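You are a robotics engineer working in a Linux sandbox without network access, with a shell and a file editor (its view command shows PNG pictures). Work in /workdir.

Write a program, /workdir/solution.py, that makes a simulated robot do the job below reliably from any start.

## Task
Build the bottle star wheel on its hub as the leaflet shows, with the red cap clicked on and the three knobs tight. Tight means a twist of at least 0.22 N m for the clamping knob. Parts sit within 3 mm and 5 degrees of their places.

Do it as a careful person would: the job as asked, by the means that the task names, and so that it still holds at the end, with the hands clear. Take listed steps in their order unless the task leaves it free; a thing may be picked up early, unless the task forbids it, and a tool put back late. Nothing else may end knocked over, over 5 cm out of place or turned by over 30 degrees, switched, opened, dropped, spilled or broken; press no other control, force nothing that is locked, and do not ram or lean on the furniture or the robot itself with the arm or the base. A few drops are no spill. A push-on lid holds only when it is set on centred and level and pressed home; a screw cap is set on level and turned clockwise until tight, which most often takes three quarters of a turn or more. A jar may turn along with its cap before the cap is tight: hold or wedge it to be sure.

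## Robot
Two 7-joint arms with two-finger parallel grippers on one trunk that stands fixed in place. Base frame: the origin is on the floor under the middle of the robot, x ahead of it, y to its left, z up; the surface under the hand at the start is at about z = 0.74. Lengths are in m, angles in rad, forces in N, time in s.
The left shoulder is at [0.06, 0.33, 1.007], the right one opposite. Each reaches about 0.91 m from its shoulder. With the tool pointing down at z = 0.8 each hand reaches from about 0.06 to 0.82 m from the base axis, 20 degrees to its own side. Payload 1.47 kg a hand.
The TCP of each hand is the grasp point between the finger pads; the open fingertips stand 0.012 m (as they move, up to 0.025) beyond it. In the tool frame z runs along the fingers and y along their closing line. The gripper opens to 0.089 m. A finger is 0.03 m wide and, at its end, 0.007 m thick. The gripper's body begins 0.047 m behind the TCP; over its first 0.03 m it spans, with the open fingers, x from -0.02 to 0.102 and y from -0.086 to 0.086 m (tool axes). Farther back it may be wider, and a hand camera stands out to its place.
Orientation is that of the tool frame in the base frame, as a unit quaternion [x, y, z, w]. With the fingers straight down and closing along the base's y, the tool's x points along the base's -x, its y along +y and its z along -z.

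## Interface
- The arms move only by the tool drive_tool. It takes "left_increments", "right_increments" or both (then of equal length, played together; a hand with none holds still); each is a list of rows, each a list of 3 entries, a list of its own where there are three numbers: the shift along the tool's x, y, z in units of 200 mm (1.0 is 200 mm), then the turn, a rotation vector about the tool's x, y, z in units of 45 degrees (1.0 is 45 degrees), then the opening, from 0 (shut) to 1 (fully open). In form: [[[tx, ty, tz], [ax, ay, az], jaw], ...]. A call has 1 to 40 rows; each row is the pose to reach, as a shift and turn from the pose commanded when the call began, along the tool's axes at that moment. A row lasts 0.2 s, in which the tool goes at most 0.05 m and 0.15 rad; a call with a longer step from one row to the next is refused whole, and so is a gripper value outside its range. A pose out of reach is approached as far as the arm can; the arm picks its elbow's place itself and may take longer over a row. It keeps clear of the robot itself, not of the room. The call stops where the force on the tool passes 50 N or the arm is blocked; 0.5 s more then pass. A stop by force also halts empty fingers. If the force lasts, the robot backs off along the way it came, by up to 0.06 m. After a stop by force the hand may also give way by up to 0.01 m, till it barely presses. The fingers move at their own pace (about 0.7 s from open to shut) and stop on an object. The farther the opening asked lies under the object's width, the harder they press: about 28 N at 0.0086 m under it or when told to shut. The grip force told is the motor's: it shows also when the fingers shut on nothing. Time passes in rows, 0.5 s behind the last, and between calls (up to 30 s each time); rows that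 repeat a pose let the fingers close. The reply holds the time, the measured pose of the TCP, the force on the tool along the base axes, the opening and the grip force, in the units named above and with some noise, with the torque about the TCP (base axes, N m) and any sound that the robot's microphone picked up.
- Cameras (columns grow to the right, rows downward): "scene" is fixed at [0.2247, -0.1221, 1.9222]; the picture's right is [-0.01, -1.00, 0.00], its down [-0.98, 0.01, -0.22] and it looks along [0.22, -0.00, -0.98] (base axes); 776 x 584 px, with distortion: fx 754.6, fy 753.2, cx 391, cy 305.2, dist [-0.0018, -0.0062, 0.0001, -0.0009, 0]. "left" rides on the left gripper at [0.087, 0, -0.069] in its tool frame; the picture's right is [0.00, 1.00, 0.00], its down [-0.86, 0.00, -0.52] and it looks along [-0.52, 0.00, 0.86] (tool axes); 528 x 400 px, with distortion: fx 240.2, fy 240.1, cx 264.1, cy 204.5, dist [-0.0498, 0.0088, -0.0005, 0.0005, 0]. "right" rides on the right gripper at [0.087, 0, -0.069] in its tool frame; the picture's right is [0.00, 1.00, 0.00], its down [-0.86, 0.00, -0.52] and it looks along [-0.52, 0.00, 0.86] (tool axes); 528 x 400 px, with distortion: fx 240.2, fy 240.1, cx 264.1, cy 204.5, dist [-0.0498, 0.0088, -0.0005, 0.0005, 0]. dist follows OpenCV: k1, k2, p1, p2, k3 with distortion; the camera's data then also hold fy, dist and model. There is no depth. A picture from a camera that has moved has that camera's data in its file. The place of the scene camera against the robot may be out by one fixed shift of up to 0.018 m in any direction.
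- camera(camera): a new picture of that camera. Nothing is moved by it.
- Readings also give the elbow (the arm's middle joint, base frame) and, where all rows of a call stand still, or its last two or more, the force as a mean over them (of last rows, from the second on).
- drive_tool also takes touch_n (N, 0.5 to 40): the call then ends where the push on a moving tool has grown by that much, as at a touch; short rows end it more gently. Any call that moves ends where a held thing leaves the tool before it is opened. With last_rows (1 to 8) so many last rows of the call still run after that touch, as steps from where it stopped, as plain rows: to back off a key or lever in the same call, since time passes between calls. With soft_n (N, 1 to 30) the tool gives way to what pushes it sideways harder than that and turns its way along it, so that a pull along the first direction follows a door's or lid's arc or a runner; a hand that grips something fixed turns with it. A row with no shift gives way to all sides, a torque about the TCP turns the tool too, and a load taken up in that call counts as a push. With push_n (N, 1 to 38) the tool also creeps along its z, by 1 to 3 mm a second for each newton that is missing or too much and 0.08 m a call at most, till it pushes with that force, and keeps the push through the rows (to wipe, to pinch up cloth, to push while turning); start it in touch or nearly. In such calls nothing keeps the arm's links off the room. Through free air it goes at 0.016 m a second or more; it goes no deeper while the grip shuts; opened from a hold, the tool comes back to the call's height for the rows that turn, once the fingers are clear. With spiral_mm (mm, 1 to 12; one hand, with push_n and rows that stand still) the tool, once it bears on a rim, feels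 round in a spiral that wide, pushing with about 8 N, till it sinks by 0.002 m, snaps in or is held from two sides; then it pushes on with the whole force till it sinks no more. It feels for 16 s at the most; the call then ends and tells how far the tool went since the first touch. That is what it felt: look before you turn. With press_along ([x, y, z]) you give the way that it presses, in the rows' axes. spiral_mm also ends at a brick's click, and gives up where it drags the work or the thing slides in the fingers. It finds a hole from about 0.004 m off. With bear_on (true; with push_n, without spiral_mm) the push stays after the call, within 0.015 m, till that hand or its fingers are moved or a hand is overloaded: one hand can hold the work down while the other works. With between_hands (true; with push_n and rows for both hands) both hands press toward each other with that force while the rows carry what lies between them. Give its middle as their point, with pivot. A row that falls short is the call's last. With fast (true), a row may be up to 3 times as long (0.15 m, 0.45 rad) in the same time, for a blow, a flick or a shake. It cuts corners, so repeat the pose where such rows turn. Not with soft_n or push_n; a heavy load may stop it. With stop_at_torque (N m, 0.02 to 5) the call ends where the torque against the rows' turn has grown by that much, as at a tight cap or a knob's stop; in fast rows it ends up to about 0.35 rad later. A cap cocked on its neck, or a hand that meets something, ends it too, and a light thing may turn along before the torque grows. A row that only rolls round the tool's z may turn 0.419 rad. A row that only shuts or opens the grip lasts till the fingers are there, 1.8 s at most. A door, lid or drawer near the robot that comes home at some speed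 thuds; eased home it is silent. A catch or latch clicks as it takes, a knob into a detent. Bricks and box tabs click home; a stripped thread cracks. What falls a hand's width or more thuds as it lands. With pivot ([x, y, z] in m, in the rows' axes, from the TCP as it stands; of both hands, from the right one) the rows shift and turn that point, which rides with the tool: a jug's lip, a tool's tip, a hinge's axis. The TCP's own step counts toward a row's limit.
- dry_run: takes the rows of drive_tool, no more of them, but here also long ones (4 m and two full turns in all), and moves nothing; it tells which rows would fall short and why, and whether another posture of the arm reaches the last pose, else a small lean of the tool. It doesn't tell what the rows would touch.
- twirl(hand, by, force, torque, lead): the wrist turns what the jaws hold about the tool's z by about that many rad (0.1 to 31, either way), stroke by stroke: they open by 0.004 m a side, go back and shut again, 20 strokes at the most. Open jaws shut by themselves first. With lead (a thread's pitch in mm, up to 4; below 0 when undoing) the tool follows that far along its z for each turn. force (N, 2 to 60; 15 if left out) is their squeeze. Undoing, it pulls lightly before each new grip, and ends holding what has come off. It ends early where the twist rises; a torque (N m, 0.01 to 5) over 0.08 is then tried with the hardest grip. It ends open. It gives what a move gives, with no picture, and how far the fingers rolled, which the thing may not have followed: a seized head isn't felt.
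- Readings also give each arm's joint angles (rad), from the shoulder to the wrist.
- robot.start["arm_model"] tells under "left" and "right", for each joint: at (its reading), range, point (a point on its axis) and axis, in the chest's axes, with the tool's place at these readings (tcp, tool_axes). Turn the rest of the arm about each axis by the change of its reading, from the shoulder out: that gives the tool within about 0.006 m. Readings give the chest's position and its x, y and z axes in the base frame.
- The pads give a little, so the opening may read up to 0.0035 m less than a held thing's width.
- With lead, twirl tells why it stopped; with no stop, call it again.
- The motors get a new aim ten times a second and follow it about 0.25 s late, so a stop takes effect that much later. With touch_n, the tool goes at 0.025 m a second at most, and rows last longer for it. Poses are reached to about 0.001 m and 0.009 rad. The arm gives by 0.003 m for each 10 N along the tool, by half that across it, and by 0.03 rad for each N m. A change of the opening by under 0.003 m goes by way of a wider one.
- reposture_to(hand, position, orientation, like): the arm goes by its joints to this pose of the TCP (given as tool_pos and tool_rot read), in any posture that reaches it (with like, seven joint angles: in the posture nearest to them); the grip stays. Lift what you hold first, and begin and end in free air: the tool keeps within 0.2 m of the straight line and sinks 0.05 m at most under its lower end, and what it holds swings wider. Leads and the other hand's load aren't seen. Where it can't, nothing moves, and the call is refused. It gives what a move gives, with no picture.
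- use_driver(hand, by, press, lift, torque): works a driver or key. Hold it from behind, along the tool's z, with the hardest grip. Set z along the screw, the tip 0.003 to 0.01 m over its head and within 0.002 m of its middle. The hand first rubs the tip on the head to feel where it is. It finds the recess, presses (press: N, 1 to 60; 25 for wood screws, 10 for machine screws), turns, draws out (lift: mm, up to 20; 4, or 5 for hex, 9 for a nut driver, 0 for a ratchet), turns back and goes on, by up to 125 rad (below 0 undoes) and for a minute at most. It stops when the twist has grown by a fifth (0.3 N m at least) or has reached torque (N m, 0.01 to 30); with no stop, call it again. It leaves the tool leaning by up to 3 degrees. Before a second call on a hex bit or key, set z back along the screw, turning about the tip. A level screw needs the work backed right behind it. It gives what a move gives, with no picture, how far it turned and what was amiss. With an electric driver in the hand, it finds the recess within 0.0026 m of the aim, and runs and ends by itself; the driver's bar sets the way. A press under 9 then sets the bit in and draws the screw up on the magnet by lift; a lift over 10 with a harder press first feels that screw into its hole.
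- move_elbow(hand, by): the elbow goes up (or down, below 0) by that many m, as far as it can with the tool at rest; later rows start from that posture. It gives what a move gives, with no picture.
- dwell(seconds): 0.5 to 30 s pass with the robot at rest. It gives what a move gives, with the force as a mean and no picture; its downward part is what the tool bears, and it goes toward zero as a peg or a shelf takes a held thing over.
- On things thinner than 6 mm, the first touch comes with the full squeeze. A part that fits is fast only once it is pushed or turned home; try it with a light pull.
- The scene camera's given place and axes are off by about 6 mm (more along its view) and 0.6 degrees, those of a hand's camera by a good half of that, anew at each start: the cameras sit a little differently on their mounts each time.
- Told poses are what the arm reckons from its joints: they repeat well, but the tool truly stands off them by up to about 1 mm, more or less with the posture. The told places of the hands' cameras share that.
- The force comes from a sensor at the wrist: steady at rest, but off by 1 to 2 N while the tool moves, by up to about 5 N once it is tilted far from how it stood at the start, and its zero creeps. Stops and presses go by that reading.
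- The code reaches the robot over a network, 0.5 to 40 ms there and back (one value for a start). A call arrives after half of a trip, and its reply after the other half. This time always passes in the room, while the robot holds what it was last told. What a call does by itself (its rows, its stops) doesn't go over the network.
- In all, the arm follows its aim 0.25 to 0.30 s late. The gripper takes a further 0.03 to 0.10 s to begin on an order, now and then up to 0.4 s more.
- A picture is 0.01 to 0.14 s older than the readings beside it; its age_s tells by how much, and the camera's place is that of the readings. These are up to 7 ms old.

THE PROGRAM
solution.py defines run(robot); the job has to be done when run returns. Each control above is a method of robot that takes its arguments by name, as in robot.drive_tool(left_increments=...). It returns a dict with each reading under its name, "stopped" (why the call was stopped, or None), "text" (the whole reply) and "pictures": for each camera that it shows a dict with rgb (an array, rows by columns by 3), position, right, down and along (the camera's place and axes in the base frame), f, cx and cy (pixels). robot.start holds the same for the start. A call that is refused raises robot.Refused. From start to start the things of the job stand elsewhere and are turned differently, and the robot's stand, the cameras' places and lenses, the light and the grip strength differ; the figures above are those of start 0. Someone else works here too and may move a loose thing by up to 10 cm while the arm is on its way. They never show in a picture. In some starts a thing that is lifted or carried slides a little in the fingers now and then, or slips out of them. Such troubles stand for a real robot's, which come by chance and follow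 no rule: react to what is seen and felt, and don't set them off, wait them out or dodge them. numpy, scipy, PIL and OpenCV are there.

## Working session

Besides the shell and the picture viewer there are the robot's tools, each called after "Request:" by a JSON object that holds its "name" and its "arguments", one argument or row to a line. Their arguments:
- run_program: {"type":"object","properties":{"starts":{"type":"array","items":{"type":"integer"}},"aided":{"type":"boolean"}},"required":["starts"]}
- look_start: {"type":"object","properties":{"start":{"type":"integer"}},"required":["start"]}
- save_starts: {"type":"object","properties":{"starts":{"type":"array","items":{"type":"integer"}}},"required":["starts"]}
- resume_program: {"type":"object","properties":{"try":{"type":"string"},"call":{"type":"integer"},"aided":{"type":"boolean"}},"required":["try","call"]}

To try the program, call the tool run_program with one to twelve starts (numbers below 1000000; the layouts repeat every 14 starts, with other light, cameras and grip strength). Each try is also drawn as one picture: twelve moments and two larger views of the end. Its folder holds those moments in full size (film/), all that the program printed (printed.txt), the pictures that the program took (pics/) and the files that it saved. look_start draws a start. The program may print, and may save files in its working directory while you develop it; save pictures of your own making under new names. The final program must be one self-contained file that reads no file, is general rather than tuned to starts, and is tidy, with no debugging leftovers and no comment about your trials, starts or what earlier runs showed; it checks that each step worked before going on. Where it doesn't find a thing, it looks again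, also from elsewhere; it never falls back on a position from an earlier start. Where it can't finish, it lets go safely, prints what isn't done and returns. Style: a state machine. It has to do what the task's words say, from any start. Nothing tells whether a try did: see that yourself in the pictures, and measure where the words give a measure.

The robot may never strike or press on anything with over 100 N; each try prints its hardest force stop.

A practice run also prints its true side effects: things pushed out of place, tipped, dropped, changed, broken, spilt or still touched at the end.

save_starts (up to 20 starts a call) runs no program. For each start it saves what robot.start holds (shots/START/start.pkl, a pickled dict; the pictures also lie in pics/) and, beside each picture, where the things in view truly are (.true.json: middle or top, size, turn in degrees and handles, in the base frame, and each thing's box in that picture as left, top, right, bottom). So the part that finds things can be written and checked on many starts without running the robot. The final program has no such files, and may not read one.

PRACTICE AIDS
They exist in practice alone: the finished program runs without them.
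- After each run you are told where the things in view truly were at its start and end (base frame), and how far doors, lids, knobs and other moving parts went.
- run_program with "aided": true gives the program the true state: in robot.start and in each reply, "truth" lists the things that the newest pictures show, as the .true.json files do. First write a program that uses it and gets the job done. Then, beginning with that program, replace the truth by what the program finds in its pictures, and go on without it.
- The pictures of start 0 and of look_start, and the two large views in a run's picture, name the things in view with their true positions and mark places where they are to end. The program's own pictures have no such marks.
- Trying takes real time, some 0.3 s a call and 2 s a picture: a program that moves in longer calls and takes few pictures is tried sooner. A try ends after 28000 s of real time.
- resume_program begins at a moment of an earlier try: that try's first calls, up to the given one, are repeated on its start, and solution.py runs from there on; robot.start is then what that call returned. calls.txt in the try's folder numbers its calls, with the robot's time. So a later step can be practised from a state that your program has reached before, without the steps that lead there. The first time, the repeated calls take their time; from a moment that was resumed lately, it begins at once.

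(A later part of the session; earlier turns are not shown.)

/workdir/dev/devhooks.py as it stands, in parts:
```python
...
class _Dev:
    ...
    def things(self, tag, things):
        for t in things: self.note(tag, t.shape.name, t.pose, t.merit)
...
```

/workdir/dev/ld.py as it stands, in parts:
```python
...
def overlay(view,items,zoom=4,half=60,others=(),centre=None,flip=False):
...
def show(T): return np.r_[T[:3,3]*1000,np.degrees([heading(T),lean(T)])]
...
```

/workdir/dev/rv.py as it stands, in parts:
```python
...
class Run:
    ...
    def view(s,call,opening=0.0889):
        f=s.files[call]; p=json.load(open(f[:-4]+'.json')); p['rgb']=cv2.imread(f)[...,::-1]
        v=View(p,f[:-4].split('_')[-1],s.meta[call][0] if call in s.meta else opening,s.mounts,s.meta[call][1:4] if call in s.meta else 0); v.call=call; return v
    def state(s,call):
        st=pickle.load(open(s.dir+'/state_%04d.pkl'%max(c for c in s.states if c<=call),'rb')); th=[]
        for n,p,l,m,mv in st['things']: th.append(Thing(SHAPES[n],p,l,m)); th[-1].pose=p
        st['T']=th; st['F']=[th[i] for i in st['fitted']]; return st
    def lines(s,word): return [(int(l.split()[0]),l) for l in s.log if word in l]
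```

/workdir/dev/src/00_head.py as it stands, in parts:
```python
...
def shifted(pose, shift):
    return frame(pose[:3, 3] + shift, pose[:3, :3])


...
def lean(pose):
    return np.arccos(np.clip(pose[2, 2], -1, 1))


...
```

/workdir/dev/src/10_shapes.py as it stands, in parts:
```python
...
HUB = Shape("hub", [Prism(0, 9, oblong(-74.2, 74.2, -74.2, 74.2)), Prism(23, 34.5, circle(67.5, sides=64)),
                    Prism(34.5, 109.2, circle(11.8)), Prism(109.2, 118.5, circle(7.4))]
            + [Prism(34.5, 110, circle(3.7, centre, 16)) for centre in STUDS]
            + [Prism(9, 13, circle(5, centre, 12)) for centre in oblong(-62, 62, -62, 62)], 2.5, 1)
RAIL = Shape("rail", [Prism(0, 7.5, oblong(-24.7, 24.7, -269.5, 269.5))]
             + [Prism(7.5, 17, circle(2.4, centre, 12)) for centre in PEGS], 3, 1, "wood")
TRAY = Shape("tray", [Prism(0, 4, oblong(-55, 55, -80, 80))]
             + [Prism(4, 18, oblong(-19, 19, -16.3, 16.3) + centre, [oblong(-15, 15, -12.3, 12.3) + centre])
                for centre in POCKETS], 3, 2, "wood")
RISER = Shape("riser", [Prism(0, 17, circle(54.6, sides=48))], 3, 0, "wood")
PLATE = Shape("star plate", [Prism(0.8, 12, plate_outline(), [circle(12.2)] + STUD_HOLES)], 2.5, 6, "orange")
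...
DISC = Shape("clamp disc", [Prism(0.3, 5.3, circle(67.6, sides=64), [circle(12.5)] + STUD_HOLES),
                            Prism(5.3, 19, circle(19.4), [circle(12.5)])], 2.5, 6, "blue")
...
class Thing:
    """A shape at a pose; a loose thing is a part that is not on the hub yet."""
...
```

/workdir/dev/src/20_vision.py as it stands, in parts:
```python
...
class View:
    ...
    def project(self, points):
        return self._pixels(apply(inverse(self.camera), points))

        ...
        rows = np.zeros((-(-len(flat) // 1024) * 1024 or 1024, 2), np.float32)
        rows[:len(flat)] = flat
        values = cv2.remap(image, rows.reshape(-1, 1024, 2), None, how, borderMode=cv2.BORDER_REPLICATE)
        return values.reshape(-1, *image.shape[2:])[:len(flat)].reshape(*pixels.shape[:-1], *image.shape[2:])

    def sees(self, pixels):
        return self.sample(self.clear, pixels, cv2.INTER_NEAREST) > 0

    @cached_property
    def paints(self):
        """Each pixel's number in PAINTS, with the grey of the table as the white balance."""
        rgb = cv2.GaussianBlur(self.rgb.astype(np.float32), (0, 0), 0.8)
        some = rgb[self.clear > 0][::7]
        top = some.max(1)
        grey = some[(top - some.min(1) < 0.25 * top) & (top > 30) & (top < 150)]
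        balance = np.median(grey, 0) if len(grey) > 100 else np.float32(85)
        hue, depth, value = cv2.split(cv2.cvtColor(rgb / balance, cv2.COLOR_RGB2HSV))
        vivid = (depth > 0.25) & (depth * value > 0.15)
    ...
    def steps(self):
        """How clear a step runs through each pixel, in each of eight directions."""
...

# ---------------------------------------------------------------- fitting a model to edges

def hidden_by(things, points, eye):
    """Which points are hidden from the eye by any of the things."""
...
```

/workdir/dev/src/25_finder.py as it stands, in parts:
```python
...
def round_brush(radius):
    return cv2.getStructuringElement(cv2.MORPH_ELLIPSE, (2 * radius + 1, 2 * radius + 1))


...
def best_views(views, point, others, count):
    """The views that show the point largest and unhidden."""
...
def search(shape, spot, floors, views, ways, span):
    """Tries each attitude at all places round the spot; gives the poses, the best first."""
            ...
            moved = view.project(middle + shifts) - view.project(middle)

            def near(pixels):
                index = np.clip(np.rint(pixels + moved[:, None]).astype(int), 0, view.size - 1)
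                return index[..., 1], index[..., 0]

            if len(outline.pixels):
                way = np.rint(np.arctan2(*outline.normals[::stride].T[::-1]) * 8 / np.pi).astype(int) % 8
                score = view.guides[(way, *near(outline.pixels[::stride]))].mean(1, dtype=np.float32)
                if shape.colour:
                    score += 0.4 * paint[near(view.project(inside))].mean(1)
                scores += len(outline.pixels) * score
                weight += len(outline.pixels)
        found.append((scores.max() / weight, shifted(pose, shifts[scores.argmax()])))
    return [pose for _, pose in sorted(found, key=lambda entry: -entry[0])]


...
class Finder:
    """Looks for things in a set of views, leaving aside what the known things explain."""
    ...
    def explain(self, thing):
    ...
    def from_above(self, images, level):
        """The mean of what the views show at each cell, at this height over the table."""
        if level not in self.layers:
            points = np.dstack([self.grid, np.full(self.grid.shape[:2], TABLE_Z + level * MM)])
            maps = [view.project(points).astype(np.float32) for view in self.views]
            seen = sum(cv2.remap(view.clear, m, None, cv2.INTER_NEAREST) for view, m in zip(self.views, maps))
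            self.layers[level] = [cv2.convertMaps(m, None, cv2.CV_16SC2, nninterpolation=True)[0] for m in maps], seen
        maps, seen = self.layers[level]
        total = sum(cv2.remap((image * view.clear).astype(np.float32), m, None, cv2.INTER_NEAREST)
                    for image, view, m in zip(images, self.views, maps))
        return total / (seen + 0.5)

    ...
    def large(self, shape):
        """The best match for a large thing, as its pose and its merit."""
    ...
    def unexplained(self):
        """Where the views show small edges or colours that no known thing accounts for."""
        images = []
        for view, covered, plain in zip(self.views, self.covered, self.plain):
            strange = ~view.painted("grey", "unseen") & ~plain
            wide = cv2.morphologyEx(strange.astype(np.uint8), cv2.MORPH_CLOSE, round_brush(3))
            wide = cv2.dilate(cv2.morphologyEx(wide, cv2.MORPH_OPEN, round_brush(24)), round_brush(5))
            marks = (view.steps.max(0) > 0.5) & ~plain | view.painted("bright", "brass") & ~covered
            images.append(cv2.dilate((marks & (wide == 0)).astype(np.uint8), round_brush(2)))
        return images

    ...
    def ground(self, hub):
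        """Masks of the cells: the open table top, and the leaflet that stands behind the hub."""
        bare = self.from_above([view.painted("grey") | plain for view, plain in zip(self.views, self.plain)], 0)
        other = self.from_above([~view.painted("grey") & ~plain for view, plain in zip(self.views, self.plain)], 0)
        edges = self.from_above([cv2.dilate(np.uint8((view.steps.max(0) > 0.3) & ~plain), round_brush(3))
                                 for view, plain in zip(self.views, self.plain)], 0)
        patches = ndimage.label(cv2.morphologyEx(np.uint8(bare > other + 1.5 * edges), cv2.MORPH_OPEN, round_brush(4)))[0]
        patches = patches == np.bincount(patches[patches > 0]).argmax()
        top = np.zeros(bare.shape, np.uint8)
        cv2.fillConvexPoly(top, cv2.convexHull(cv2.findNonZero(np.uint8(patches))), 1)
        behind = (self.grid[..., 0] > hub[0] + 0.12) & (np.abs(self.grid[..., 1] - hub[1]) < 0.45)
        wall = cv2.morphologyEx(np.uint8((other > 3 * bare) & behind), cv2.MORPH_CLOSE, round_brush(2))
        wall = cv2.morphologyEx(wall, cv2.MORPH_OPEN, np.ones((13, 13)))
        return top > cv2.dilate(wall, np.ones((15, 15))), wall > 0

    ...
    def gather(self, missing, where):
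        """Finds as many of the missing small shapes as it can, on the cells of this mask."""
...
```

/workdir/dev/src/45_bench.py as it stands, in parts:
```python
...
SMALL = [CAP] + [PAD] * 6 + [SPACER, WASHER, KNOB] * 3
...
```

Request:
{"name": "run_program", "arguments": {
  "starts": [28,31,35,36,37,38,39,40,41]
}}

```text
start 28: the program ran to its end; ended at 279 s after 138 calls; force stops 0; side effects: none; picture: runs/019_start28/film.png
truly, at the start (base frame, m): star plate middle [0.575, 0.12, 0.764], turned -82.0 degrees; star plate middle [0.563, -0.515, 0.759], turned 3.0 degrees; pocket pad middle [0.294, 0.261, 0.775], turned 25.0 degrees; pocket pad middle [0.412, 0.122, 0.775], turned 61.0 degrees; pocket pad middle [0.662, -0.117, 0.775], turned -179.0 degrees; pocket pad middle [0.379, 0.335, 0.775], turned -129.0 degrees; pocket pad middle [0.534, 0.349, 0.775], turned 40.0 degrees; pocket pad middle [0.338, 0.136, 0.764], turned -10.0 degrees; spacer middle [0.412, -0.121, 0.755], turned 177.0 degrees; brass washer middle [0.33, -0.067, 0.759], turned -90.0 degrees; spacer middle [0.433, -0.279, 0.755], turned 146.0 degrees; brass washer middle [0.33, -0.12, 0.759], turned -90.0 degrees; spacer middle [0.42, -0.042, 0.755], turned -51.0 degrees; brass washer middle [0.33, -0.173, 0.759], turned -90.0 degrees; clamp disc middle [0.408, -0.548, 0.75], turned -76.0 degrees; clamping knob middle [0.638, -0.048, 0.76], turned -178.0 degrees
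truly, at the end (base frame, m): star plate middle [0.575, 0.12, 0.764], turned -82.0 degrees; star plate middle [0.563, -0.515, 0.759], turned 3.0 degrees; pocket pad middle [0.294, 0.261, 0.775], turned 25.0 degrees; pocket pad middle [0.412, 0.122, 0.775], turned 61.0 degrees; pocket pad middle [0.662, -0.117, 0.775], turned -179.0 degrees; pocket pad middle [0.379, 0.335, 0.775], turned -129.0 degrees; pocket pad middle [0.534, 0.349, 0.775], turned 40.0 degrees; pocket pad middle [0.338, 0.136, 0.764], turned -10.0 degrees; spacer middle [0.412, -0.121, 0.755], turned 177.0 degrees; brass washer middle [0.33, -0.067, 0.759], turned -90.0 degrees; spacer middle [0.433, -0.279, 0.755], turned 146.0 degrees; brass washer middle [0.33, -0.12, 0.759], turned -90.0 degrees; spacer middle [0.42, -0.042, 0.755], turned -51.0 degrees; brass washer middle [0.33, -0.173, 0.759], turned -90.0 degrees; clamp disc middle [0.408, -0.548, 0.75], turned -76.0 degrees; clamping knob middle [0.638, -0.048, 0.76], turned -178.0 degrees
The star wheel is built.
fitted 0 troubles 0 real 474 cpu 70

start 31: the program ran to its end; ended at 199 s after 105 calls; force stops 0; side effects: none; picture: runs/019_start31/film.png
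truly, at the start (base frame, m): star plate middle [0.575, 0.12, 0.764], turned -82.0 degrees; star plate middle [0.503, -0.609, 0.75], turned 90.0 degrees; pocket pad middle [0.297, 0.277, 0.775], turned 116.0 degrees; pocket pad middle [0.378, 0.434, 0.775], turned -157.0 degrees; pocket pad middle [0.426, -0.071, 0.775], turned -72.0 degrees; pocket pad middle [0.598, 0.384, 0.775], turned -171.0 degrees; pocket pad middle [0.586, 0.281, 0.775], turned 94.0 degrees; pocket pad middle [0.435, -0.029, 0.775], turned 99.0 degrees; spacer middle [0.587, 0.325, 0.755], turned 10.0 degrees; brass washer middle [0.33, -0.067, 0.759], turned -90.0 degrees; spacer middle [0.484, -0.216, 0.765], turned 177.0 degrees; brass washer middle [0.33, -0.12, 0.759], turned -90.0 degrees; spacer middle [0.487, -0.038, 0.755], turned -102.0 degrees; brass washer middle [0.33, -0.173, 0.759], turned -90.0 degrees; clamp disc middle [0.402, -0.568, 0.75], turned -103.0 degrees; clamping knob middle [0.387, -0.377, 0.76], turned -103.0 degrees
truly, at the end (base frame, m): star plate middle [0.575, 0.12, 0.764], turned -82.0 degrees; star plate middle [0.503, -0.609, 0.75], turned 90.0 degrees; pocket pad middle [0.297, 0.277, 0.775], turned 116.0 degrees; pocket pad middle [0.378, 0.434, 0.775], turned -157.0 degrees; pocket pad middle [0.426, -0.071, 0.775], turned -72.0 degrees; pocket pad middle [0.598, 0.384, 0.775], turned -171.0 degrees; pocket pad middle [0.586, 0.281, 0.775], turned 94.0 degrees; pocket pad middle [0.435, -0.029, 0.775], turned 99.0 degrees; spacer middle [0.484, -0.216, 0.765], turned 177.0 degrees; brass washer middle [0.33, -0.12, 0.759], turned -90.0 degrees; spacer middle [0.487, -0.038, 0.755], turned -102.0 degrees; brass washer middle [0.33, -0.173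, 0.759], turned -90.0 degrees; clamp disc middle [0.402, -0.568, 0.75], turned -103.0 degrees; clamping knob middle [0.387, -0.377, 0.76], turned -103.0 degrees; clamping knob middle [0.639, -0.32, 0.76], turned -134.0 degrees; clamping knob middle [0.61, -0.24, 0.76], turned 150.0 degrees
The star wheel is built.
fitted 0 troubles 0 real 386 cpu 54

start 35: the program ran to its end; ended at 233 s after 123 calls; force stops 0; side effects: none; picture: runs/019_start35/film.png
truly, at the start (base frame, m): star plate middle [0.575, 0.22, 0.764], turned -82.0 degrees; star plate middle [0.565, -0.415, 0.759], turned 67.0 degrees; pocket pad middle [0.537, 0.389, 0.775], turned -28.0 degrees; pocket pad middle [0.392, 0.13, 0.775], turned 118.0 degrees; pocket pad middle [0.285, 0.016, 0.775], turned 42.0 degrees; pocket pad middle [0.394, 0.187, 0.775], turned 146.0 degrees; pocket pad middle [0.375, 0.201, 0.755], turned -180.0 degrees; pocket pad middle [0.366, 0.456, 0.775], turned 115.0 degrees; spacer middle [0.287, 0.246, 0.755], turned -170.0 degrees; brass washer middle [0.33, 0.033, 0.759], turned -90.0 degrees; spacer middle [0.437, -0.029, 0.755], turned -56.0 degrees; brass washer middle [0.33, -0.02, 0.759], turned -90.0 degrees; spacer middle [0.471, 0.072, 0.755], turned 128.0 degrees; brass washer middle [0.33, -0.073, 0.759], turned -90.0 degrees; clamp disc middle [0.453, -0.407, 0.75], turned -68.0 degrees; clamping knob middle [0.667, -0.092, 0.756], turned -107.0 degrees
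truly, at the end (base frame, m): star plate middle [0.575, 0.22, 0.764], turned -82.0 degrees; star plate middle [0.565, -0.415, 0.759], turned 67.0 degrees; pocket pad middle [0.537, 0.389, 0.775], turned -28.0 degrees; pocket pad middle [0.392, 0.13, 0.775], turned 118.0 degrees; pocket pad middle [0.285, 0.016, 0.775], turned 42.0 degrees; pocket pad middle [0.394, 0.187, 0.775], turned 146.0 degrees; pocket pad middle [0.375, 0.201, 0.755], turned -180.0 degrees; pocket pad middle [0.366, 0.456, 0.775], turned 115.0 degrees; spacer middle [0.287, 0.246, 0.755], turned -170.0 degrees; brass washer middle [0.33, 0.033, 0.759], turned -90.0 degrees; spacer middle [0.437, -0.029, 0.755], turned -56.0 degrees; brass washer middle [0.33, -0.02, 0.759], turned -90.0 degrees; spacer middle [0.471, 0.072, 0.755], turned 128.0 degrees; clamp disc middle [0.453, -0.407, 0.75], turned -68.0 degrees; clamping knob middle [0.667, -0.092, 0.756], turned -107.0 degrees; shaft cap middle [0.511, -0.202, 0.748], turned -65.0 degrees
The star wheel is built.
fitted 0 troubles 0 real 403 cpu 65

start 36: the program ran to its end; ended at 205 s after 108 calls; force stops 0; side effects: none; picture: runs/019_start36/film.png
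truly, at the start (base frame, m): star plate middle [0.625, 0.22, 0.764], turned -82.0 degrees; star plate middle [0.518, -0.33, 0.759], turned 3.0 degrees; pocket pad middle [0.454, 0.038, 0.775], turned 32.0 degrees; pocket pad middle [0.456, 0.482, 0.775], turned -112.0 degrees; pocket pad middle [0.512, 0.466, 0.775], turned -147.0 degrees; pocket pad middle [0.673, 0.42, 0.775], turned 118.0 degrees; pocket pad middle [0.344, 0.231, 0.775], turned -113.0 degrees; pocket pad middle [0.355, 0.497, 0.775], turned -173.0 degrees; spacer middle [0.444, -0.029, 0.755], turned 88.0 degrees; brass washer middle [0.38, 0.033, 0.759], turned -90.0 degrees; spacer middle [0.33, 0.311, 0.755], turned 9.0 degrees; brass washer middle [0.38, -0.02, 0.759], turned -90.0 degrees; spacer middle [0.558, 0.062, 0.755], turned 154.0 degrees; brass washer middle [0.38, -0.073, 0.759], turned -90.0 degrees; clamp disc middle [0.535, -0.451, 0.75], turned -73.0 degrees; clamping knob middle [0.619, 0.04, 0.76], turned -140.0 degrees
truly, at the end (base frame, m): star plate middle [0.625, 0.22, 0.764], turned -82.0 degrees; star plate middle [0.518, -0.33, 0.759], turned 3.0 degrees; pocket pad middle [0.454, 0.038, 0.775], turned 32.0 degrees; pocket pad middle [0.673, 0.42, 0.775], turned 118.0 degrees; pocket pad middle [0.344, 0.231, 0.775], turned -113.0 degrees; pocket pad middle [0.355, 0.497, 0.775], turned -173.0 degrees; spacer middle [0.444, -0.029, 0.755], turned 88.0 degrees; spacer middle [0.33, 0.311, 0.755], turned 9.0 degrees; spacer middle [0.558, 0.062, 0.755], turned 154.0 degrees; clamping knob middle [0.619, 0.04, 0.76], turned -140.0 degrees; clamping knob middle [0.47, -0.128, 0.76], turned -122.0 degrees
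The star wheel is built.
fitted 0 troubles 0 real 353 cpu 53

start 37: the program did not end by itself; ended at 171 s after 107 calls; force stops 0; side effects: none; picture: runs/019_start37/film.png
truly, at the start (base frame, m): star plate middle [0.552, 0.386, 0.757], turned -178.0 degrees; star plate middle [0.531, -0.268, 0.764], turned -176.0 degrees; pocket pad middle [0.396, 0.558, 0.775], turned -145.0 degrees; pocket pad middle [0.417, 0.049, 0.775], turned 45.0 degrees; pocket pad middle [0.293, 0.296, 0.775], turned -46.0 degrees; pocket pad middle [0.408, 0.172, 0.775], turned 42.0 degrees; pocket pad middle [0.288, 0.367, 0.775], turned 55.0 degrees; pocket pad middle [0.492, 0.207, 0.775], turned -120.0 degrees; spacer middle [0.574, 0.152, 0.755], turned 147.0 degrees; brass washer middle [0.33, 0.083, 0.759], turned -90.0 degrees; spacer middle [0.341, 0.478, 0.755], turned 139.0 degrees; brass washer middle [0.33, 0.03, 0.759], turned -90.0 degrees; spacer middle [0.281, 0.175, 0.755], turned 135.0 degrees; brass washer middle [0.33, -0.023, 0.759], turned -90.0 degrees; clamp disc middle [0.334, -0.397, 0.75], turned -177.0 degrees; clamping knob middle [0.424, -0.058, 0.76], turned 115.0 degrees
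truly, at the end (base frame, m): star plate middle [0.552, 0.386, 0.757], turned -178.0 degrees; star plate middle [0.531, -0.268, 0.764], turned -176.0 degrees; pocket pad middle [0.396, 0.558, 0.775], turned -145.0 degrees; pocket pad middle [0.417, 0.049, 0.775], turned 45.0 degrees; pocket pad middle [0.293, 0.296, 0.775], turned -46.0 degrees; pocket pad middle [0.408, 0.172, 0.775], turned 42.0 degrees; pocket pad middle [0.288, 0.367, 0.775], turned 55.0 degrees; pocket pad middle [0.492, 0.207, 0.775], turned -120.0 degrees; spacer middle [0.574, 0.152, 0.755], turned 147.0 degrees; brass washer middle [0.33, 0.083, 0.759], turned -90.0 degrees; spacer middle [0.341, 0.478, 0.755], turned 139.0 degrees; brass washer middle [0.33, 0.03, 0.759], turned -90.0 degrees; spacer middle [0.281, 0.175, 0.755], turned 135.0 degrees; brass washer middle [0.33, -0.023, 0.759], turned -90.0 degrees; clamp disc middle [0.334, -0.397, 0.75], turned -177.0 degrees; clamping knob middle [0.424, -0.058, 0.76], turned 115.0 degrees

start 38: the program did not end by itself; ended at 148 s after 98 calls; force stops 0; side effects: none; picture: runs/019_start38/film.png
truly, at the start (base frame, m): star plate middle [0.581, 0.309, 0.76], turned 107.0 degrees; star plate middle [0.565, -0.403, 0.76], turned -16.0 degrees; pocket pad middle [0.395, 0.32, 0.779], turned -91.0 degrees; pocket pad middle [0.46, 0.484, 0.775], turned -134.0 degrees; pocket pad middle [0.54, 0.136, 0.775], turned 79.0 degrees; pocket pad middle [0.358, 0.487, 0.775], turned 178.0 degrees; pocket pad middle [0.406, 0.136, 0.775], turned 167.0 degrees; pocket pad middle [0.284, 0.488, 0.775], turned 3.0 degrees; spacer middle [0.48, 0.127, 0.755], turned 87.0 degrees; brass washer middle [0.33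, 0.033, 0.759], turned -90.0 degrees; spacer middle [0.54, 0.06, 0.755], turned -4.0 degrees; brass washer middle [0.33, -0.02, 0.759], turned -90.0 degrees; spacer middle [0.523, -0.181, 0.755], turned 108.0 degrees; brass washer middle [0.33, -0.073, 0.759], turned -90.0 degrees; clamp disc middle [0.44, -0.387, 0.75], turned -97.0 degrees; clamping knob middle [0.43, 0.13, 0.756], turned -168.0 degrees
truly, at the end (base frame, m): star plate middle [0.581, 0.309, 0.76], turned 107.0 degrees; star plate middle [0.565, -0.403, 0.76], turned -16.0 degrees; pocket pad middle [0.395, 0.32, 0.779], turned -91.0 degrees; pocket pad middle [0.46, 0.484, 0.775], turned -134.0 degrees; pocket pad middle [0.54, 0.136, 0.775], turned 79.0 degrees; pocket pad middle [0.358, 0.487, 0.775], turned 178.0 degrees; pocket pad middle [0.406, 0.136, 0.775], turned 167.0 degrees; pocket pad middle [0.284, 0.488, 0.775], turned 3.0 degrees; spacer middle [0.48, 0.127, 0.755], turned 87.0 degrees; brass washer middle [0.33, 0.033, 0.759], turned -90.0 degrees; spacer middle [0.54, 0.06, 0.755], turned -4.0 degrees; brass washer middle [0.33, -0.02, 0.759], turned -90.0 degrees; spacer middle [0.523, -0.181, 0.755], turned 108.0 degrees; brass washer middle [0.33, -0.073, 0.759], turned -90.0 degrees; clamp disc middle [0.44, -0.387, 0.75], turned -97.0 degrees; clamping knob middle [0.43, 0.13, 0.756], turned -168.0 degrees

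start 39: the program ran to its end; ended at 196 s after 104 calls; force stops 0; side effects: none; picture: runs/019_start39/film.png
truly, at the start (base frame, m): star plate middle [0.483, 0.165, 0.764], turned -4.0 degrees; star plate middle [0.503, -0.281, 0.762], turned 102.0 degrees; pocket pad middle [0.338, 0.392, 0.775], turned 98.0 degrees; pocket pad middle [0.223, 0.206, 0.775], turned -175.0 degrees; pocket pad middle [0.432, 0.017, 0.775], turned -27.0 degrees; pocket pad middle [0.26, 0.414, 0.775], turned 177.0 degrees; pocket pad middle [0.34, 0.169, 0.775], turned -50.0 degrees; pocket pad middle [0.466, 0.375, 0.775], turned -10.0 degrees; spacer middle [0.26, 0.051, 0.763], turned 9.0 degrees; brass washer middle [0.28, -0.017, 0.759], turned -90.0 degrees; spacer middle [0.229, 0.28, 0.755], turned 133.0 degrees; brass washer middle [0.28, -0.07, 0.759], turned -90.0 degrees; spacer middle [0.239, -0.181, 0.755], turned -120.0 degrees; brass washer middle [0.28, -0.123, 0.759], turned -90.0 degrees; clamp disc middle [0.406, -0.558, 0.75], turned -98.0 degrees; clamping knob middle [0.336, 0.116, 0.76], turned 171.0 degrees
truly, at the end (base frame, m): star plate middle [0.483, 0.165, 0.764], turned -4.0 degrees; star plate middle [0.503, -0.281, 0.762], turned 102.0 degrees; pocket pad middle [0.338, 0.392, 0.775], turned 98.0 degrees; pocket pad middle [0.223, 0.206, 0.775], turned -175.0 degrees; pocket pad middle [0.432, 0.017, 0.775], turned -27.0 degrees; pocket pad middle [0.26, 0.414, 0.775], turned 177.0 degrees; pocket pad middle [0.34, 0.169, 0.775], turned -50.0 degrees; pocket pad middle [0.466, 0.375, 0.775], turned -10.0 degrees; spacer middle [0.26, 0.051, 0.763], turned 9.0 degrees; brass washer middle [0.28, -0.017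, 0.759], turned -90.0 degrees; spacer middle [0.229, 0.28, 0.755], turned 133.0 degrees; brass washer middle [0.28, -0.07, 0.759], turned -90.0 degrees; spacer middle [0.239, -0.181, 0.755], turned -120.0 degrees; brass washer middle [0.28, -0.123, 0.759], turned -90.0 degrees; clamp disc middle [0.406, -0.558, 0.75], turned -98.0 degrees; clamping knob middle [0.336, 0.116, 0.76], turned 171.0 degrees
The star wheel is built.
fitted 0 troubles 0 real 368 cpu 56

start 40: the program ran to its end; ended at 220 s after 115 calls; force stops 0; side effects: none; picture: runs/019_start40/film.png
truly, at the start (base frame, m): star plate middle [0.675, 0.12, 0.764], turned -82.0 degrees; star plate middle [0.68, -0.531, 0.757], turned 143.0 degrees; pocket pad middle [0.728, 0.273, 0.775], turned -11.0 degrees; pocket pad middle [0.512, -0.07, 0.775], turned 75.0 degrees; pocket pad middle [0.502, -0.131, 0.775], turned 149.0 degrees; pocket pad middle [0.424, 0.333, 0.775], turned -62.0 degrees; pocket pad middle [0.499, 0.002, 0.775], turned -160.0 degrees; pocket pad middle [0.758, -0.093, 0.775], turned 68.0 degrees; spacer middle [0.663, 0.276, 0.755], turned 90.0 degrees; brass washer middle [0.43, -0.067, 0.759], turned -90.0 degrees; spacer middle [0.477, -0.023, 0.749], turned -87.0 degrees; brass washer middle [0.43, -0.12, 0.759], turned -90.0 degrees; spacer middle [0.655, 0.33, 0.755], turned 45.0 degrees; brass washer middle [0.43, -0.173, 0.759], turned -90.0 degrees; clamp disc middle [0.49, -0.584, 0.75], turned 71.0 degrees; clamping knob middle [0.506, 0.096, 0.76], turned -96.0 degrees
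truly, at the end (base frame, m): star plate middle [0.675, 0.12, 0.764], turned -82.0 degrees; star plate middle [0.68, -0.531, 0.757], turned 143.0 degrees; pocket pad middle [0.728, 0.273, 0.775], turned -11.0 degrees; pocket pad middle [0.512, -0.07, 0.775], turned 75.0 degrees; pocket pad middle [0.502, -0.131, 0.775], turned 149.0 degrees; pocket pad middle [0.424, 0.333, 0.775], turned -62.0 degrees; pocket pad middle [0.499, 0.002, 0.775], turned -160.0 degrees; pocket pad middle [0.758, -0.093, 0.775], turned 68.0 degrees; spacer middle [0.663, 0.276, 0.755], turned 90.0 degrees; brass washer middle [0.43, -0.067, 0.759], turned -90.0 degrees; spacer middle [0.477, -0.023, 0.749], turned -87.0 degrees; brass washer middle [0.43, -0.12, 0.759], turned -90.0 degrees; spacer middle [0.655, 0.33, 0.755], turned 45.0 degrees; brass washer middle [0.43, -0.173, 0.759], turned -90.0 degrees; clamp disc middle [0.49, -0.584, 0.75], turned 71.0 degrees; clamping knob middle [0.506, 0.096, 0.76], turned -96.0 degrees
The star wheel is built.
fitted 0 troubles 0 real 443 cpu 87

start 41: the program ran to its end; ended at 235 s after 124 calls; force stops 0; side effects: none; picture: runs/019_start41/film.png
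truly, at the start (base frame, m): star plate middle [0.625, 0.07, 0.764], turned -82.0 degrees; star plate middle [0.536, -0.608, 0.75], turned -148.0 degrees; pocket pad middle [0.391, 0.329, 0.775], turned 66.0 degrees; pocket pad middle [0.458, -0.02, 0.775], turned 26.0 degrees; pocket pad middle [0.598, 0.231, 0.775], turned 10.0 degrees; pocket pad middle [0.468, 0.043, 0.775], turned 43.0 degrees; pocket pad middle [0.324, 0.14, 0.75], turned -21.0 degrees; pocket pad middle [0.523, 0.364, 0.775], turned -41.0 degrees; spacer middle [0.414, 0.129, 0.759], turned -97.0 degrees; brass washer middle [0.38, -0.117, 0.759], turned -90.0 degrees; spacer middle [0.685, -0.221, 0.755], turned -114.0 degrees; brass washer middle [0.38, -0.17, 0.759], turned -90.0 degrees; spacer middle [0.61, -0.322, 0.755], turned 42.0 degrees; brass washer middle [0.38, -0.223, 0.759], turned -90.0 degrees; clamp disc middle [0.446, -0.556, 0.75], turned -66.0 degrees; clamping knob middle [0.537, -0.378, 0.76], turned 14.0 degrees
truly, at the end (base frame, m): star plate middle [0.625, 0.07, 0.764], turned -82.0 degrees; star plate middle [0.536, -0.608, 0.75], turned -148.0 degrees; pocket pad middle [0.391, 0.329, 0.775], turned 66.0 degrees; pocket pad middle [0.458, -0.02, 0.775], turned 26.0 degrees; pocket pad middle [0.598, 0.231, 0.775], turned 10.0 degrees; pocket pad middle [0.468, 0.043, 0.775], turned 43.0 degrees; pocket pad middle [0.324, 0.14, 0.75], turned -21.0 degrees; pocket pad middle [0.523, 0.364, 0.775], turned -41.0 degrees; spacer middle [0.414, 0.129, 0.759], turned -97.0 degrees; brass washer middle [0.38, -0.117, 0.759], turned -90.0 degrees; spacer middle [0.685, -0.221, 0.755], turned -114.0 degrees; brass washer middle [0.38, -0.17, 0.759], turned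 -90.0 degrees; spacer middle [0.61, -0.322, 0.755], turned 42.0 degrees; brass washer middle [0.38, -0.223, 0.759], turned -90.0 degrees; clamp disc middle [0.446, -0.556, 0.75], turned -66.0 degrees; clamping knob middle [0.537, -0.378, 0.76], turned 14.0 degrees
The star wheel is built.
fitted 0 troubles 0 real 441 cpu 72
```

```bash
cd /workdir; for s in 37 38; do echo "== $s"; cat runs/019_start$s/printed.txt | tail -5; tail -4 runs/019_start$s/log.txt | cut -c1-200; ls runs/019_start$s; done; free -m; dmesg 2>/dev/null | tail -5; cat /sys/fs/cgroup/memory.events /sys/fs/cgroup/memory.max /sys/fs/cgroup/memory.peak 2>/dev/null
```

```text
== 37
107 170 hub seen left 3 [529.9 -0.6 740.2 -0. 0.1] [0.67 0.51 0.51 0.52]
107 170 large star plate [ 531.1 -268.6 757.9 34.3 0. ] 0.745
107 170 large star plate [552.6 385.4 750.9 32.1 5.8] 0.827
107 170 large clamp disc [ 333.7 -397.7 739.9 32.5 0. ] 0.727
calls.txt
film
film.png
log.txt
pics
printed.txt
solution.py
views.txt
== 38
76 102 calibrated right 6 0.752 [-2.9 0.63 -3.29 -6.16 -1.94 -3.99]
78 106 reposture right [ 0.24 0.38 0.43 1.76 -0.36 1.1 2.05] [ 0.44 -0.13 0. 1.91 0.08 1.21 -0.45]
84 118 hub seen right 3 [529.7 -49.4 740.7 -0. 0.1] [0.57 0.44 0.45 0.44]
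93 137 reposture left [ 0.15 0.19 -0.15 2.3 0.33 0.44 -0.73] [ 0.24 -0.6 -0.01 2.51 -0.65 0.7 1.01]
calls.txt
film
film.png
log.txt
pics
printed.txt
solution.py
views.txt
               total        used        free      shared  buff/cache   available
Mem:            3984         340        3665          13         198        3643
Swap:              0           0           0
```

```bash
cd /workdir; for s in 28 31 35 36 39 40 41; do echo "== $s"; grep -E "examine|TROUBLE|NOT ARR|calibrated" runs/019_start$s/log.txt | grep -v == | cut -c1-150; grep KNOWN runs/019_start$s/log.txt | awk '{printf "%s:%s ", substr($4,1,3), $NF}'; echo; done
```

```text
== 28
79 115 calibrated right 6 0.729 [-0.36 3.91 1.84 -2.1 -0.62 -4.89]
98 155 calibrated left 6 0.813 [-1.78 -2.28 0.52 2.56 1.25 6.27]
104 167 examine pad [341.2 102.9 750. 0.3 62.8] 0.474
114 217 examine red cap [ 296.6 -352.9 744.5 2.6 18.3] 0.817
122 241 examine knob [ 517.2 -354.3 782.4 136.4 138.8] 0.462
131 260 examine knob [ 522.2 -325.3 747.3 94.6 72.3] 0.453
hub:0.493 sta:0.796 sta:0.682 cla:0.553 rai:0.626 tra:0.6 ris:0.672 pad:0.678 pad:0.704 pad:0.668 pad:0.702 pad:0.672 was:0.698 was:0.662 was:0.741 spa:0.632 spa:0.658 spa:0.668 kno:0.428 pad:0.727 red:0.823 kno:0.487 kno:0.354 
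== 31
79 111 calibrated right 6 0.828 [-1.61 1.35 -0.79 -2.54 -1.91 -3.48]
98 152 calibrated left 6 0.823 [ 4.33 -0.48 -8.33 -4.53 -0.15 -1.28]
hub:0.564 sta:0.851 sta:0.837 cla:0.811 rai:0.792 tra:0.711 ris:0.894 pad:0.678 pad:0.713 pad:0.749 pad:0.754 pad:0.757 pad:0.72 red:0.911 was:0.771 was:0.77 was:0.795 spa:0.654 spa:0.729 spa:0.754 kno:0.702 kno:0.651 kno:0.685 
== 35
76 99 calibrated right 6 0.78 [ 0.4 0.94 -0.87 -2.57 1.07 -1.86]
97 139 calibrated left 6 0.829 [-2.79 -0.11 1.23 1.07 -0.68 3.12]
103 151 examine pad [ 391.2 232.8 751. -176.9 85. ] 0.565
111 199 examine knob [647.5 -84.2 754.5 64. 87.4] 0.427
hub:0.534 sta:0.848 sta:0.779 cla:0.576 rai:0.715 tra:0.732 ris:0.804 pad:0.688 pad:0.707 pad:0.762 pad:0.654 pad:0.704 red:0.802 was:0.726 was:0.73 was:0.727 spa:0.712 spa:0.687 kno:0.55 kno:0.554 spa:0.679 pad:0.455 kno:0.391 
== 36
76 108 calibrated right 6 0.824 [ 2.78 -1.83 -1.1 3.85 -4.2 8.64]
99 157 calibrated left 6 0.823 [ 0.3 -3.6 2. -3.97 0.81 -7.73]
hub:0.468 sta:0.854 sta:0.806 cla:0.801 rai:0.743 tra:0.746 ris:0.841 pad:0.7 pad:0.808 pad:0.795 pad:0.788 pad:0.767 pad:0.743 red:0.909 was:0.772 was:0.786 was:0.771 spa:0.738 spa:0.701 kno:0.583 spa:0.766 kno:0.586 kno:0.629 
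== 39
76 107 calibrated right 6 0.799 [-3.21 0.16 1.68 -5.6 -6.02 -1.92]
97 148 calibrated left 6 0.816 [-2.47 3.25 4.16 4.21 1.69 -6.08]
hub:0.473 sta:0.841 sta:0.785 cla:0.803 rai:0.681 tra:0.688 ris:0.853 ris:0.472 pad:0.689 pad:0.709 pad:0.719 pad:0.789 pad:0.703 pad:0.806 red:0.895 was:0.747 was:0.717 was:0.721 spa:0.677 kno:0.542 spa:0.639 kno:0.678 spa:0.605 kno:0.422 
== 40
72 101 calibrated right 5 0.738 [-2.1 -0.26 1.92 -9.04 5.81 2.04]
93 142 calibrated left 6 0.772 [-6.55 -0.06 4.89 -5.39 -5.32 1.72]
99 154 examine spacer [461.6 -23.6 751.8 179.8 95.6] 0.407
105 196 examine knob [ 907.5 -798.2 740.6 -73.7 55.4] 0.366
105 196 examine spot [ 0.81 -0.05] ['knob']
hub:0.436 sta:0.727 sta:0.723 cla:0.737 rai:0.527 tra:0.682 ris:0.744 pad:0.665 pad:0.643 pad:0.635 pad:0.717 pad:0.778 pad:0.728 red:0.779 was:0.549 was:0.754 was:0.703 spa:0.573 spa:0.54 kno:0.555 kno:0.516 spa:0.571 kno:0.345 
== 41
80 112 calibrated right 6 0.754 [-1.21 -2.5 -5.38 1.85 4.48 -0.14]
103 158 calibrated left 6 0.765 [ 3.45 0.9 -3.38 -1.17 -4.24 0.54]
113 177 examine pad [354.8 122.4 748.9 104.1 89.2] 0.562
hub:0.542 sta:0.756 sta:0.758 cla:0.598 rai:0.652 tra:0.623 ris:0.763 pad:0.645 pad:0.671 pad:0.625 pad:0.673 pad:0.679 red:0.832 was:0.762 was:0.729 was:0.788 spa:0.648 spa:0.477 spa:0.53 kno:0.504 kno:0.506 kno:0.517 pad:0.538 
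```

```bash
cd /workdir
cat > dev/replay.py <<'E'
# offline replay of the survey's finder on a run's sweep pictures
exec(open('/workdir/dev/rv.py').read())
import resource
def sweep_views(R):
    first=R.lines(' large ')[0][0]
    return [R.view(c) for c in R.files if c<=first]
def rss(): return resource.getrusage(resource.RUSAGE_SELF).ru_maxrss//1024
if __name__=='__main__':
  for name in sys.argv[1:]:
    R=Run(name); print('rss0',rss()); V=sweep_views(R); st=R.state(9999); R.mounts.update(st['mounts']); off={a[0]:a[3] for a in st['arms']}
    for v in V: v.tool=shifted(v.tool,off[v.hand])
    print(len(V),'views',rss()); t0=time.time()
    hub=[t for t in st['T'] if t.shape is HUB][0]; F=Finder(V,[hub]); things=[]
    for sh in (PLATE,PLATE,DISC,RAIL,TRAY,RISER,RISER):
        P,m=F.large(sh)
        if m>0.35: things.append(Thing(sh,P,merit=m)); F.explain(things[-1])
    print('large',rss(),'%.0f'%(time.time()-t0)); top,wall=F.ground(hub.middle)
    things+=F.gather(SMALL,cv2.dilate(np.uint8(top),round_brush(4))>0)
    print('small',rss(),'%.0f'%(time.time()-t0),' '.join('%s:%.2f'%(t.shape.name[:3],t.merit) for t in things))
E
OMP_NUM_THREADS=1 python3 dev/replay.py 019_start31
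cat > /tmp/v2.py <<'E'
exec(open('/workdir/dev/rv.py').read())
rows=[]
for s in (28,35,40,41):
    R=Run(f'019_start{s}'); st=R.state(9999); R.mounts.update(st['mounts']); last=R.lines('hub seen')[-1][0]
    V=[R.view(c) for c in R.files if c>last]
    for t in st['T']:
        if t.loose and t.shape in SMALL and (t.merit<0.46 or lean(t.pose)>0.2):
            vs=best_views(V,t.middle,[],3); print(s,t.shape.name,show(t.pose),t.middle,t.merit,[v.call for v in vs])
            ims=[overlay(v,[(t.shape,t.pose)],zoom=2,half=50) for v in vs]
            rows.append(np.hstack(ims+[np.zeros((200,200,3),np.uint8)]*(3-len(ims))))
if len(rows)%2: rows.append(0*rows[0])
cv2.imwrite('view/a.png',np.vstack([np.hstack(rows[i:i+2]) for i in range(0,len(rows),2)])[...,::-1])
E
python3 /tmp/v2.py
```

```text
rss0 135
28 views 224
large 550 6
small 560 28 sta:0.85 sta:0.84 cla:0.81 rai:0.79 tra:0.71 ris:0.89 pad:0.68 pad:0.71 pad:0.75 pad:0.75 pad:0.76 pad:0.72 red:0.91 was:0.77 was:0.77 was:0.80 spa:0.65 spa:0.73 spa:0.75 kno:0.70 kno:0.65 kno:0.69
28 knob [638.05 -47.64 739.92   2.68   0.01] [ 0.64 -0.05  0.76] 0.4281338408173056 []
28 pad [338.27 104.84 747.22  -9.46  62.11] [0.34 0.14 0.76] 0.7265198414613276 [108, 114, 110]
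28 red cap [ 297.23 -353.31  744.13   -6.5    20.22] [ 0.29 -0.35  0.75] 0.822998194844468 [122, 116, 118]
28 knob [ 516.77 -354.58  781.43  136.35  136.73] [ 0.53 -0.36  0.77] 0.4871271491375943 [133, 129, 127]
28 knob [ 522.66 -322.74  745.26 -156.01   68.82] [ 0.51 -0.32  0.75] 0.3538880619634799 [135, 137, 133]
35 pad [ 365.05  183.82  756.1  -178.07   95.03] [0.38 0.21 0.75] 0.45538320887796635 [111, 107, 105]
35 knob [ 647.3   -84.31  754.85 -117.02   90.76] [ 0.67 -0.09  0.75] 0.39110793867904414 [118, 116, 120]
40 spacer [461.89 -24.21 749.34 -87.83  90.31] [ 0.48 -0.02  0.75] 0.5711171984699901 [103, 105, 101]
40 knob [828.29 -79.51 741.7   27.79   0.  ] [ 0.83 -0.08  0.76] 0.3453718640850913 [110, 112]
41 pad [ 354.4   122.37  749.79 -150.55   89.35] [0.32 0.14 0.75] 0.5381452633970495 [121, 117, 115]
```

View /workdir/view/a.png

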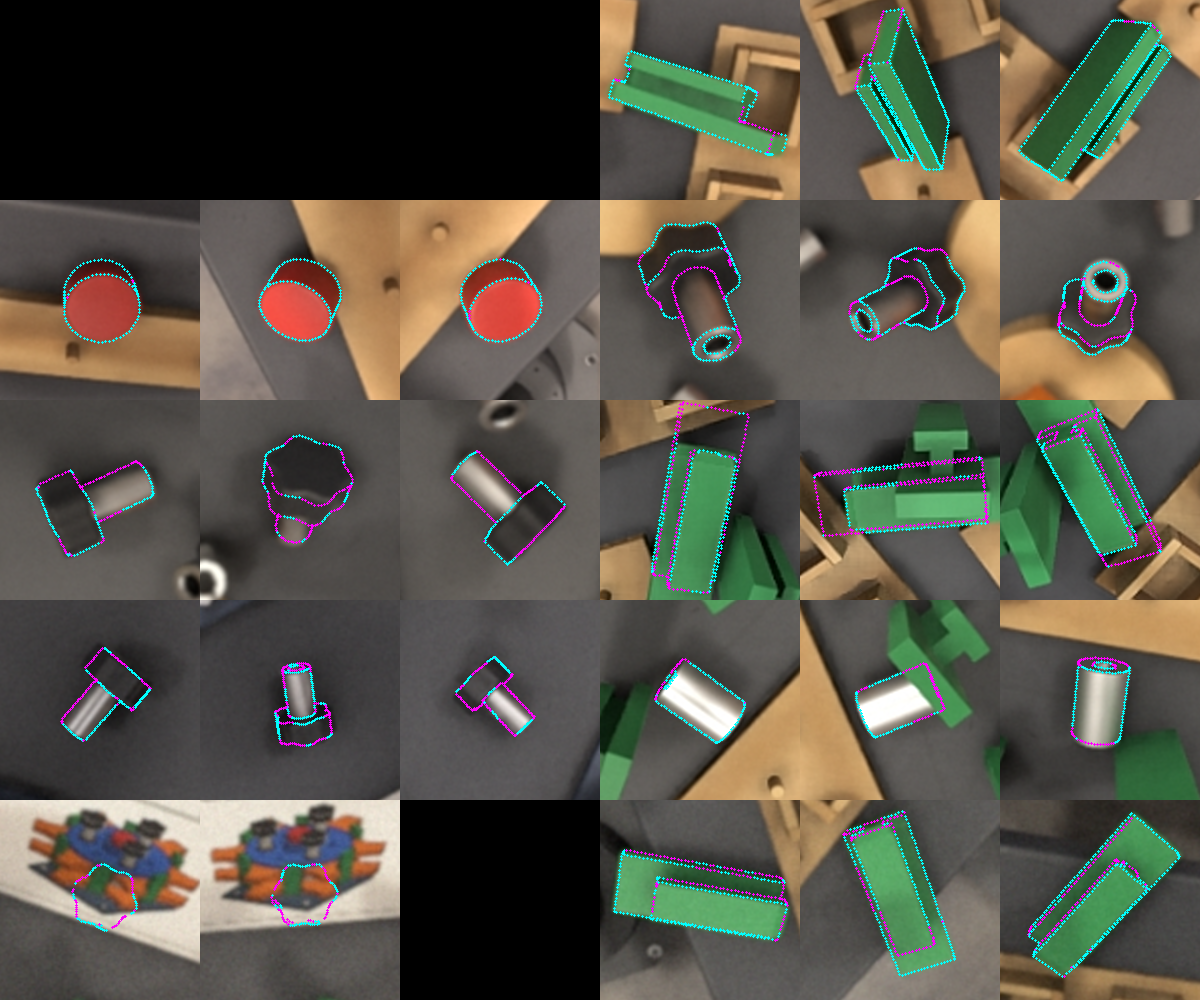

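```bash
cd /workdir; python3 - <<'E'
import re
p='dev/src/20_vision.py'; s=open(p).read()
old=s[s.index('    @cached_property\n    def steps(self):'):s.index('\n\n# ---------------------------------------------------------------- fitting a model')]
new='''    def _steps(self):
        """How clear a step runs through each pixel, in each of eight directions."""
        level = np.sqrt((cv2.blur(self.tones[..., 0], (7, 7)) + 10) / 100)
        right, down = (cv2.Sobel(self.tones, -1, *order, scale=0.125) for order in ((1, 0), (0, 1)))
        across = [np.linalg.norm(np.float32(np.cos(a)) * right + np.float32(np.sin(a)) * down, axis=2) / level
                  for a in np.arange(8) * np.pi / 8]
        inner = cv2.erode(self.clear, np.ones((3, 3), np.uint8))
        return [np.clip((across[k] - 0.7 * across[k - 4] - 1.5) / 6, 0, 1) * inner for k in range(8)]

    @cached_property
    def edges(self):
        """How clear a step runs through each pixel, in per cent."""
        return np.uint8(100 * np.max(self._steps(), 0))

    @cached_property
    def guides(self):
        """The steps in per cent, widened and set against the clutter round them, for a coarse search."""
        wide = (cv2.GaussianBlur(cv2.dilate(step, np.ones((3, 3))), (0, 0), 1) for step in self._steps())
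        return np.array([np.int8(100 * step - 70 * cv2.blur(step, (17, 17))) for step in wide])
'''
s=s.replace(old,new); open(p,'w').write(s)
p='dev/src/25_finder.py'; s=open(p).read()
s=s.replace('(view.steps.max(0) > 0.5)','(view.edges > 50)').replace('(view.steps.max(0) > 0.3)','(view.edges > 30)')
s=s.replace('''.mean(1, dtype=np.float32)''','''.mean(1) / 100''')
s=s.replace('''        if level not in self.layers:
''','''        if level not in self.layers:
            self.layers = dict(list(self.layers.items())[-2:])
''')
s=s.replace('''            maps = [view.project(points).astype(np.float32) for view in self.views]
            seen = sum(cv2.remap(view.clear, m, None, cv2.INTER_NEAREST) for view, m in zip(self.views, maps))
            self.layers[level] = [cv2.convertMaps(m, None, cv2.CV_16SC2, nninterpolation=True)[0] for m in maps], seen
''','''            maps = [np.int16(np.rint(view.project(points))) for view in self.views]
            seen = sum(cv2.remap(view.clear, m, None, cv2.INTER_NEAREST) for view, m in zip(self.views, maps))
            self.layers[level] = maps, seen
''')
open(p,'w').write(s)
E
OMP_NUM_THREADS=1 python3 dev/replay.py 019_start31; grep -E "small|large" runs/019_start40/log.txt | tail -28 | cut -c1-100; grep -E "calibrated|hub seen" runs/019_start3[78]/log.txt
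```

```text
rss0 135
28 views 224
large 548 6
small 548 27 sta:0.85 sta:0.84 cla:0.81 rai:0.79 tra:0.71 ris:0.89 pad:0.68 pad:0.71 pad:0.75 pad:0.75 pad:0.76 pad:0.72 red:0.91 was:0.77 was:0.77 was:0.80 spa:0.65 spa:0.73 spa:0.75 kno:0.70 kno:0.65 kno:0.69
62 67 large tray [ 467.3 215.1 740.1 -180. 0. ] 0.414
62 67 large riser [ 674.4 -420.4 740.1 -1.4 0. ] 0.482
62 67 large riser [867.3 56.8 740. -7.9 0. ] 0.0537
99 154 large star plate [674.1 119.1 759.9 7.8 0. ] 0.727
99 154 large star plate [ 679.5 -530.7 751.5 52.2 6.4] 0.723
99 154 large clamp disc [ 490. -583.7 740.3 40.6 0. ] 0.737
99 154 large rail [ 429.9 -165. 740. -0.1 0. ] 0.527
99 154 large tray [464.5 218.8 740. 179.7 0. ] 0.682
99 154 large riser [ 674.9 -419.6 740. -1. 0. ] 0.744
99 154 large riser [859. 59.9 740. -13. 0. ] 0.0559
99 154 small pad [ 498.2 0.8 741.2 -161.3 0. ] 0.496
99 154 small pad [423.4 331.6 740.7 -61.9 0. ] 0.643
99 154 small pad [ 502.2 -130.5 739.5 149.1 0. ] 0.64
99 154 small pad [512.2 -69.7 739.7 75.2 0. ] 0.514
99 154 small pad [757.2 -92.6 741.4 67.3 0. ] 0.496
99 154 small pad [728.2 270.5 740.1 -11.5 0. ] 0.728
99 154 small red cap [ 515.1 -256.8 739.3 0.7 0. ] 0.779
99 154 small washer [ 429.8 -119.9 759.3 0.7 0. ] 0.542
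99 154 small washer [ 430.4 -172.4 758.2 -0.7 0. ] 0.754
99 154 small washer [430. -66.5 758.7 1.8 0. ] 0.571
99 154 small spacer [461.6 -23.6 751.8 179.8 95.6] 0.407
99 154 small spacer [655.5 328.5 739.7 -9.5 0. ] 0.573
99 154 small spacer [662.9 274.2 739.9 -0.6 0. ] 0.54
99 154 small knob [505. 94.6 739.9 23.3 0. ] 0.555
99 154 small knob [ 404.1 -461. 740.2 42.5 0. ] 0.516
99 154 small knob [ 907.5 -798.2 740.6 -73.7 55.4] 0.366
105 196 small spacer [461.9 -24.2 749.3 -87.8 90.3] 0.571
112 213 small knob [828.3 -79.5 741.7 27.8 0. ] 0.345
runs/019_start37/log.txt:76 106 calibrated right 6 0.744 [-3.41 1.44 3.74 2.28 0.29 2.57]
runs/019_start37/log.txt:84 122 hub seen right 3 [530.6 -0.4 739.7 -0. 0.1] [0.58 0.43 0.44 0.43]
runs/019_start37/log.txt:99 155 calibrated left 6 0.816 [ 0.94 -3.56 -1.95 0.59 -0.17 1.47]
runs/019_start37/log.txt:107 170 hub seen left 3 [529.9 -0.6 740.2 -0. 0.1] [0.67 0.51 0.51 0.52]
runs/019_start38/log.txt:76 102 calibrated right 6 0.752 [-2.9 0.63 -3.29 -6.16 -1.94 -3.99]
runs/019_start38/log.txt:84 118 hub seen right 3 [529.7 -49.4 740.7 -0. 0.1] [0.57 0.44 0.45 0.44]
```

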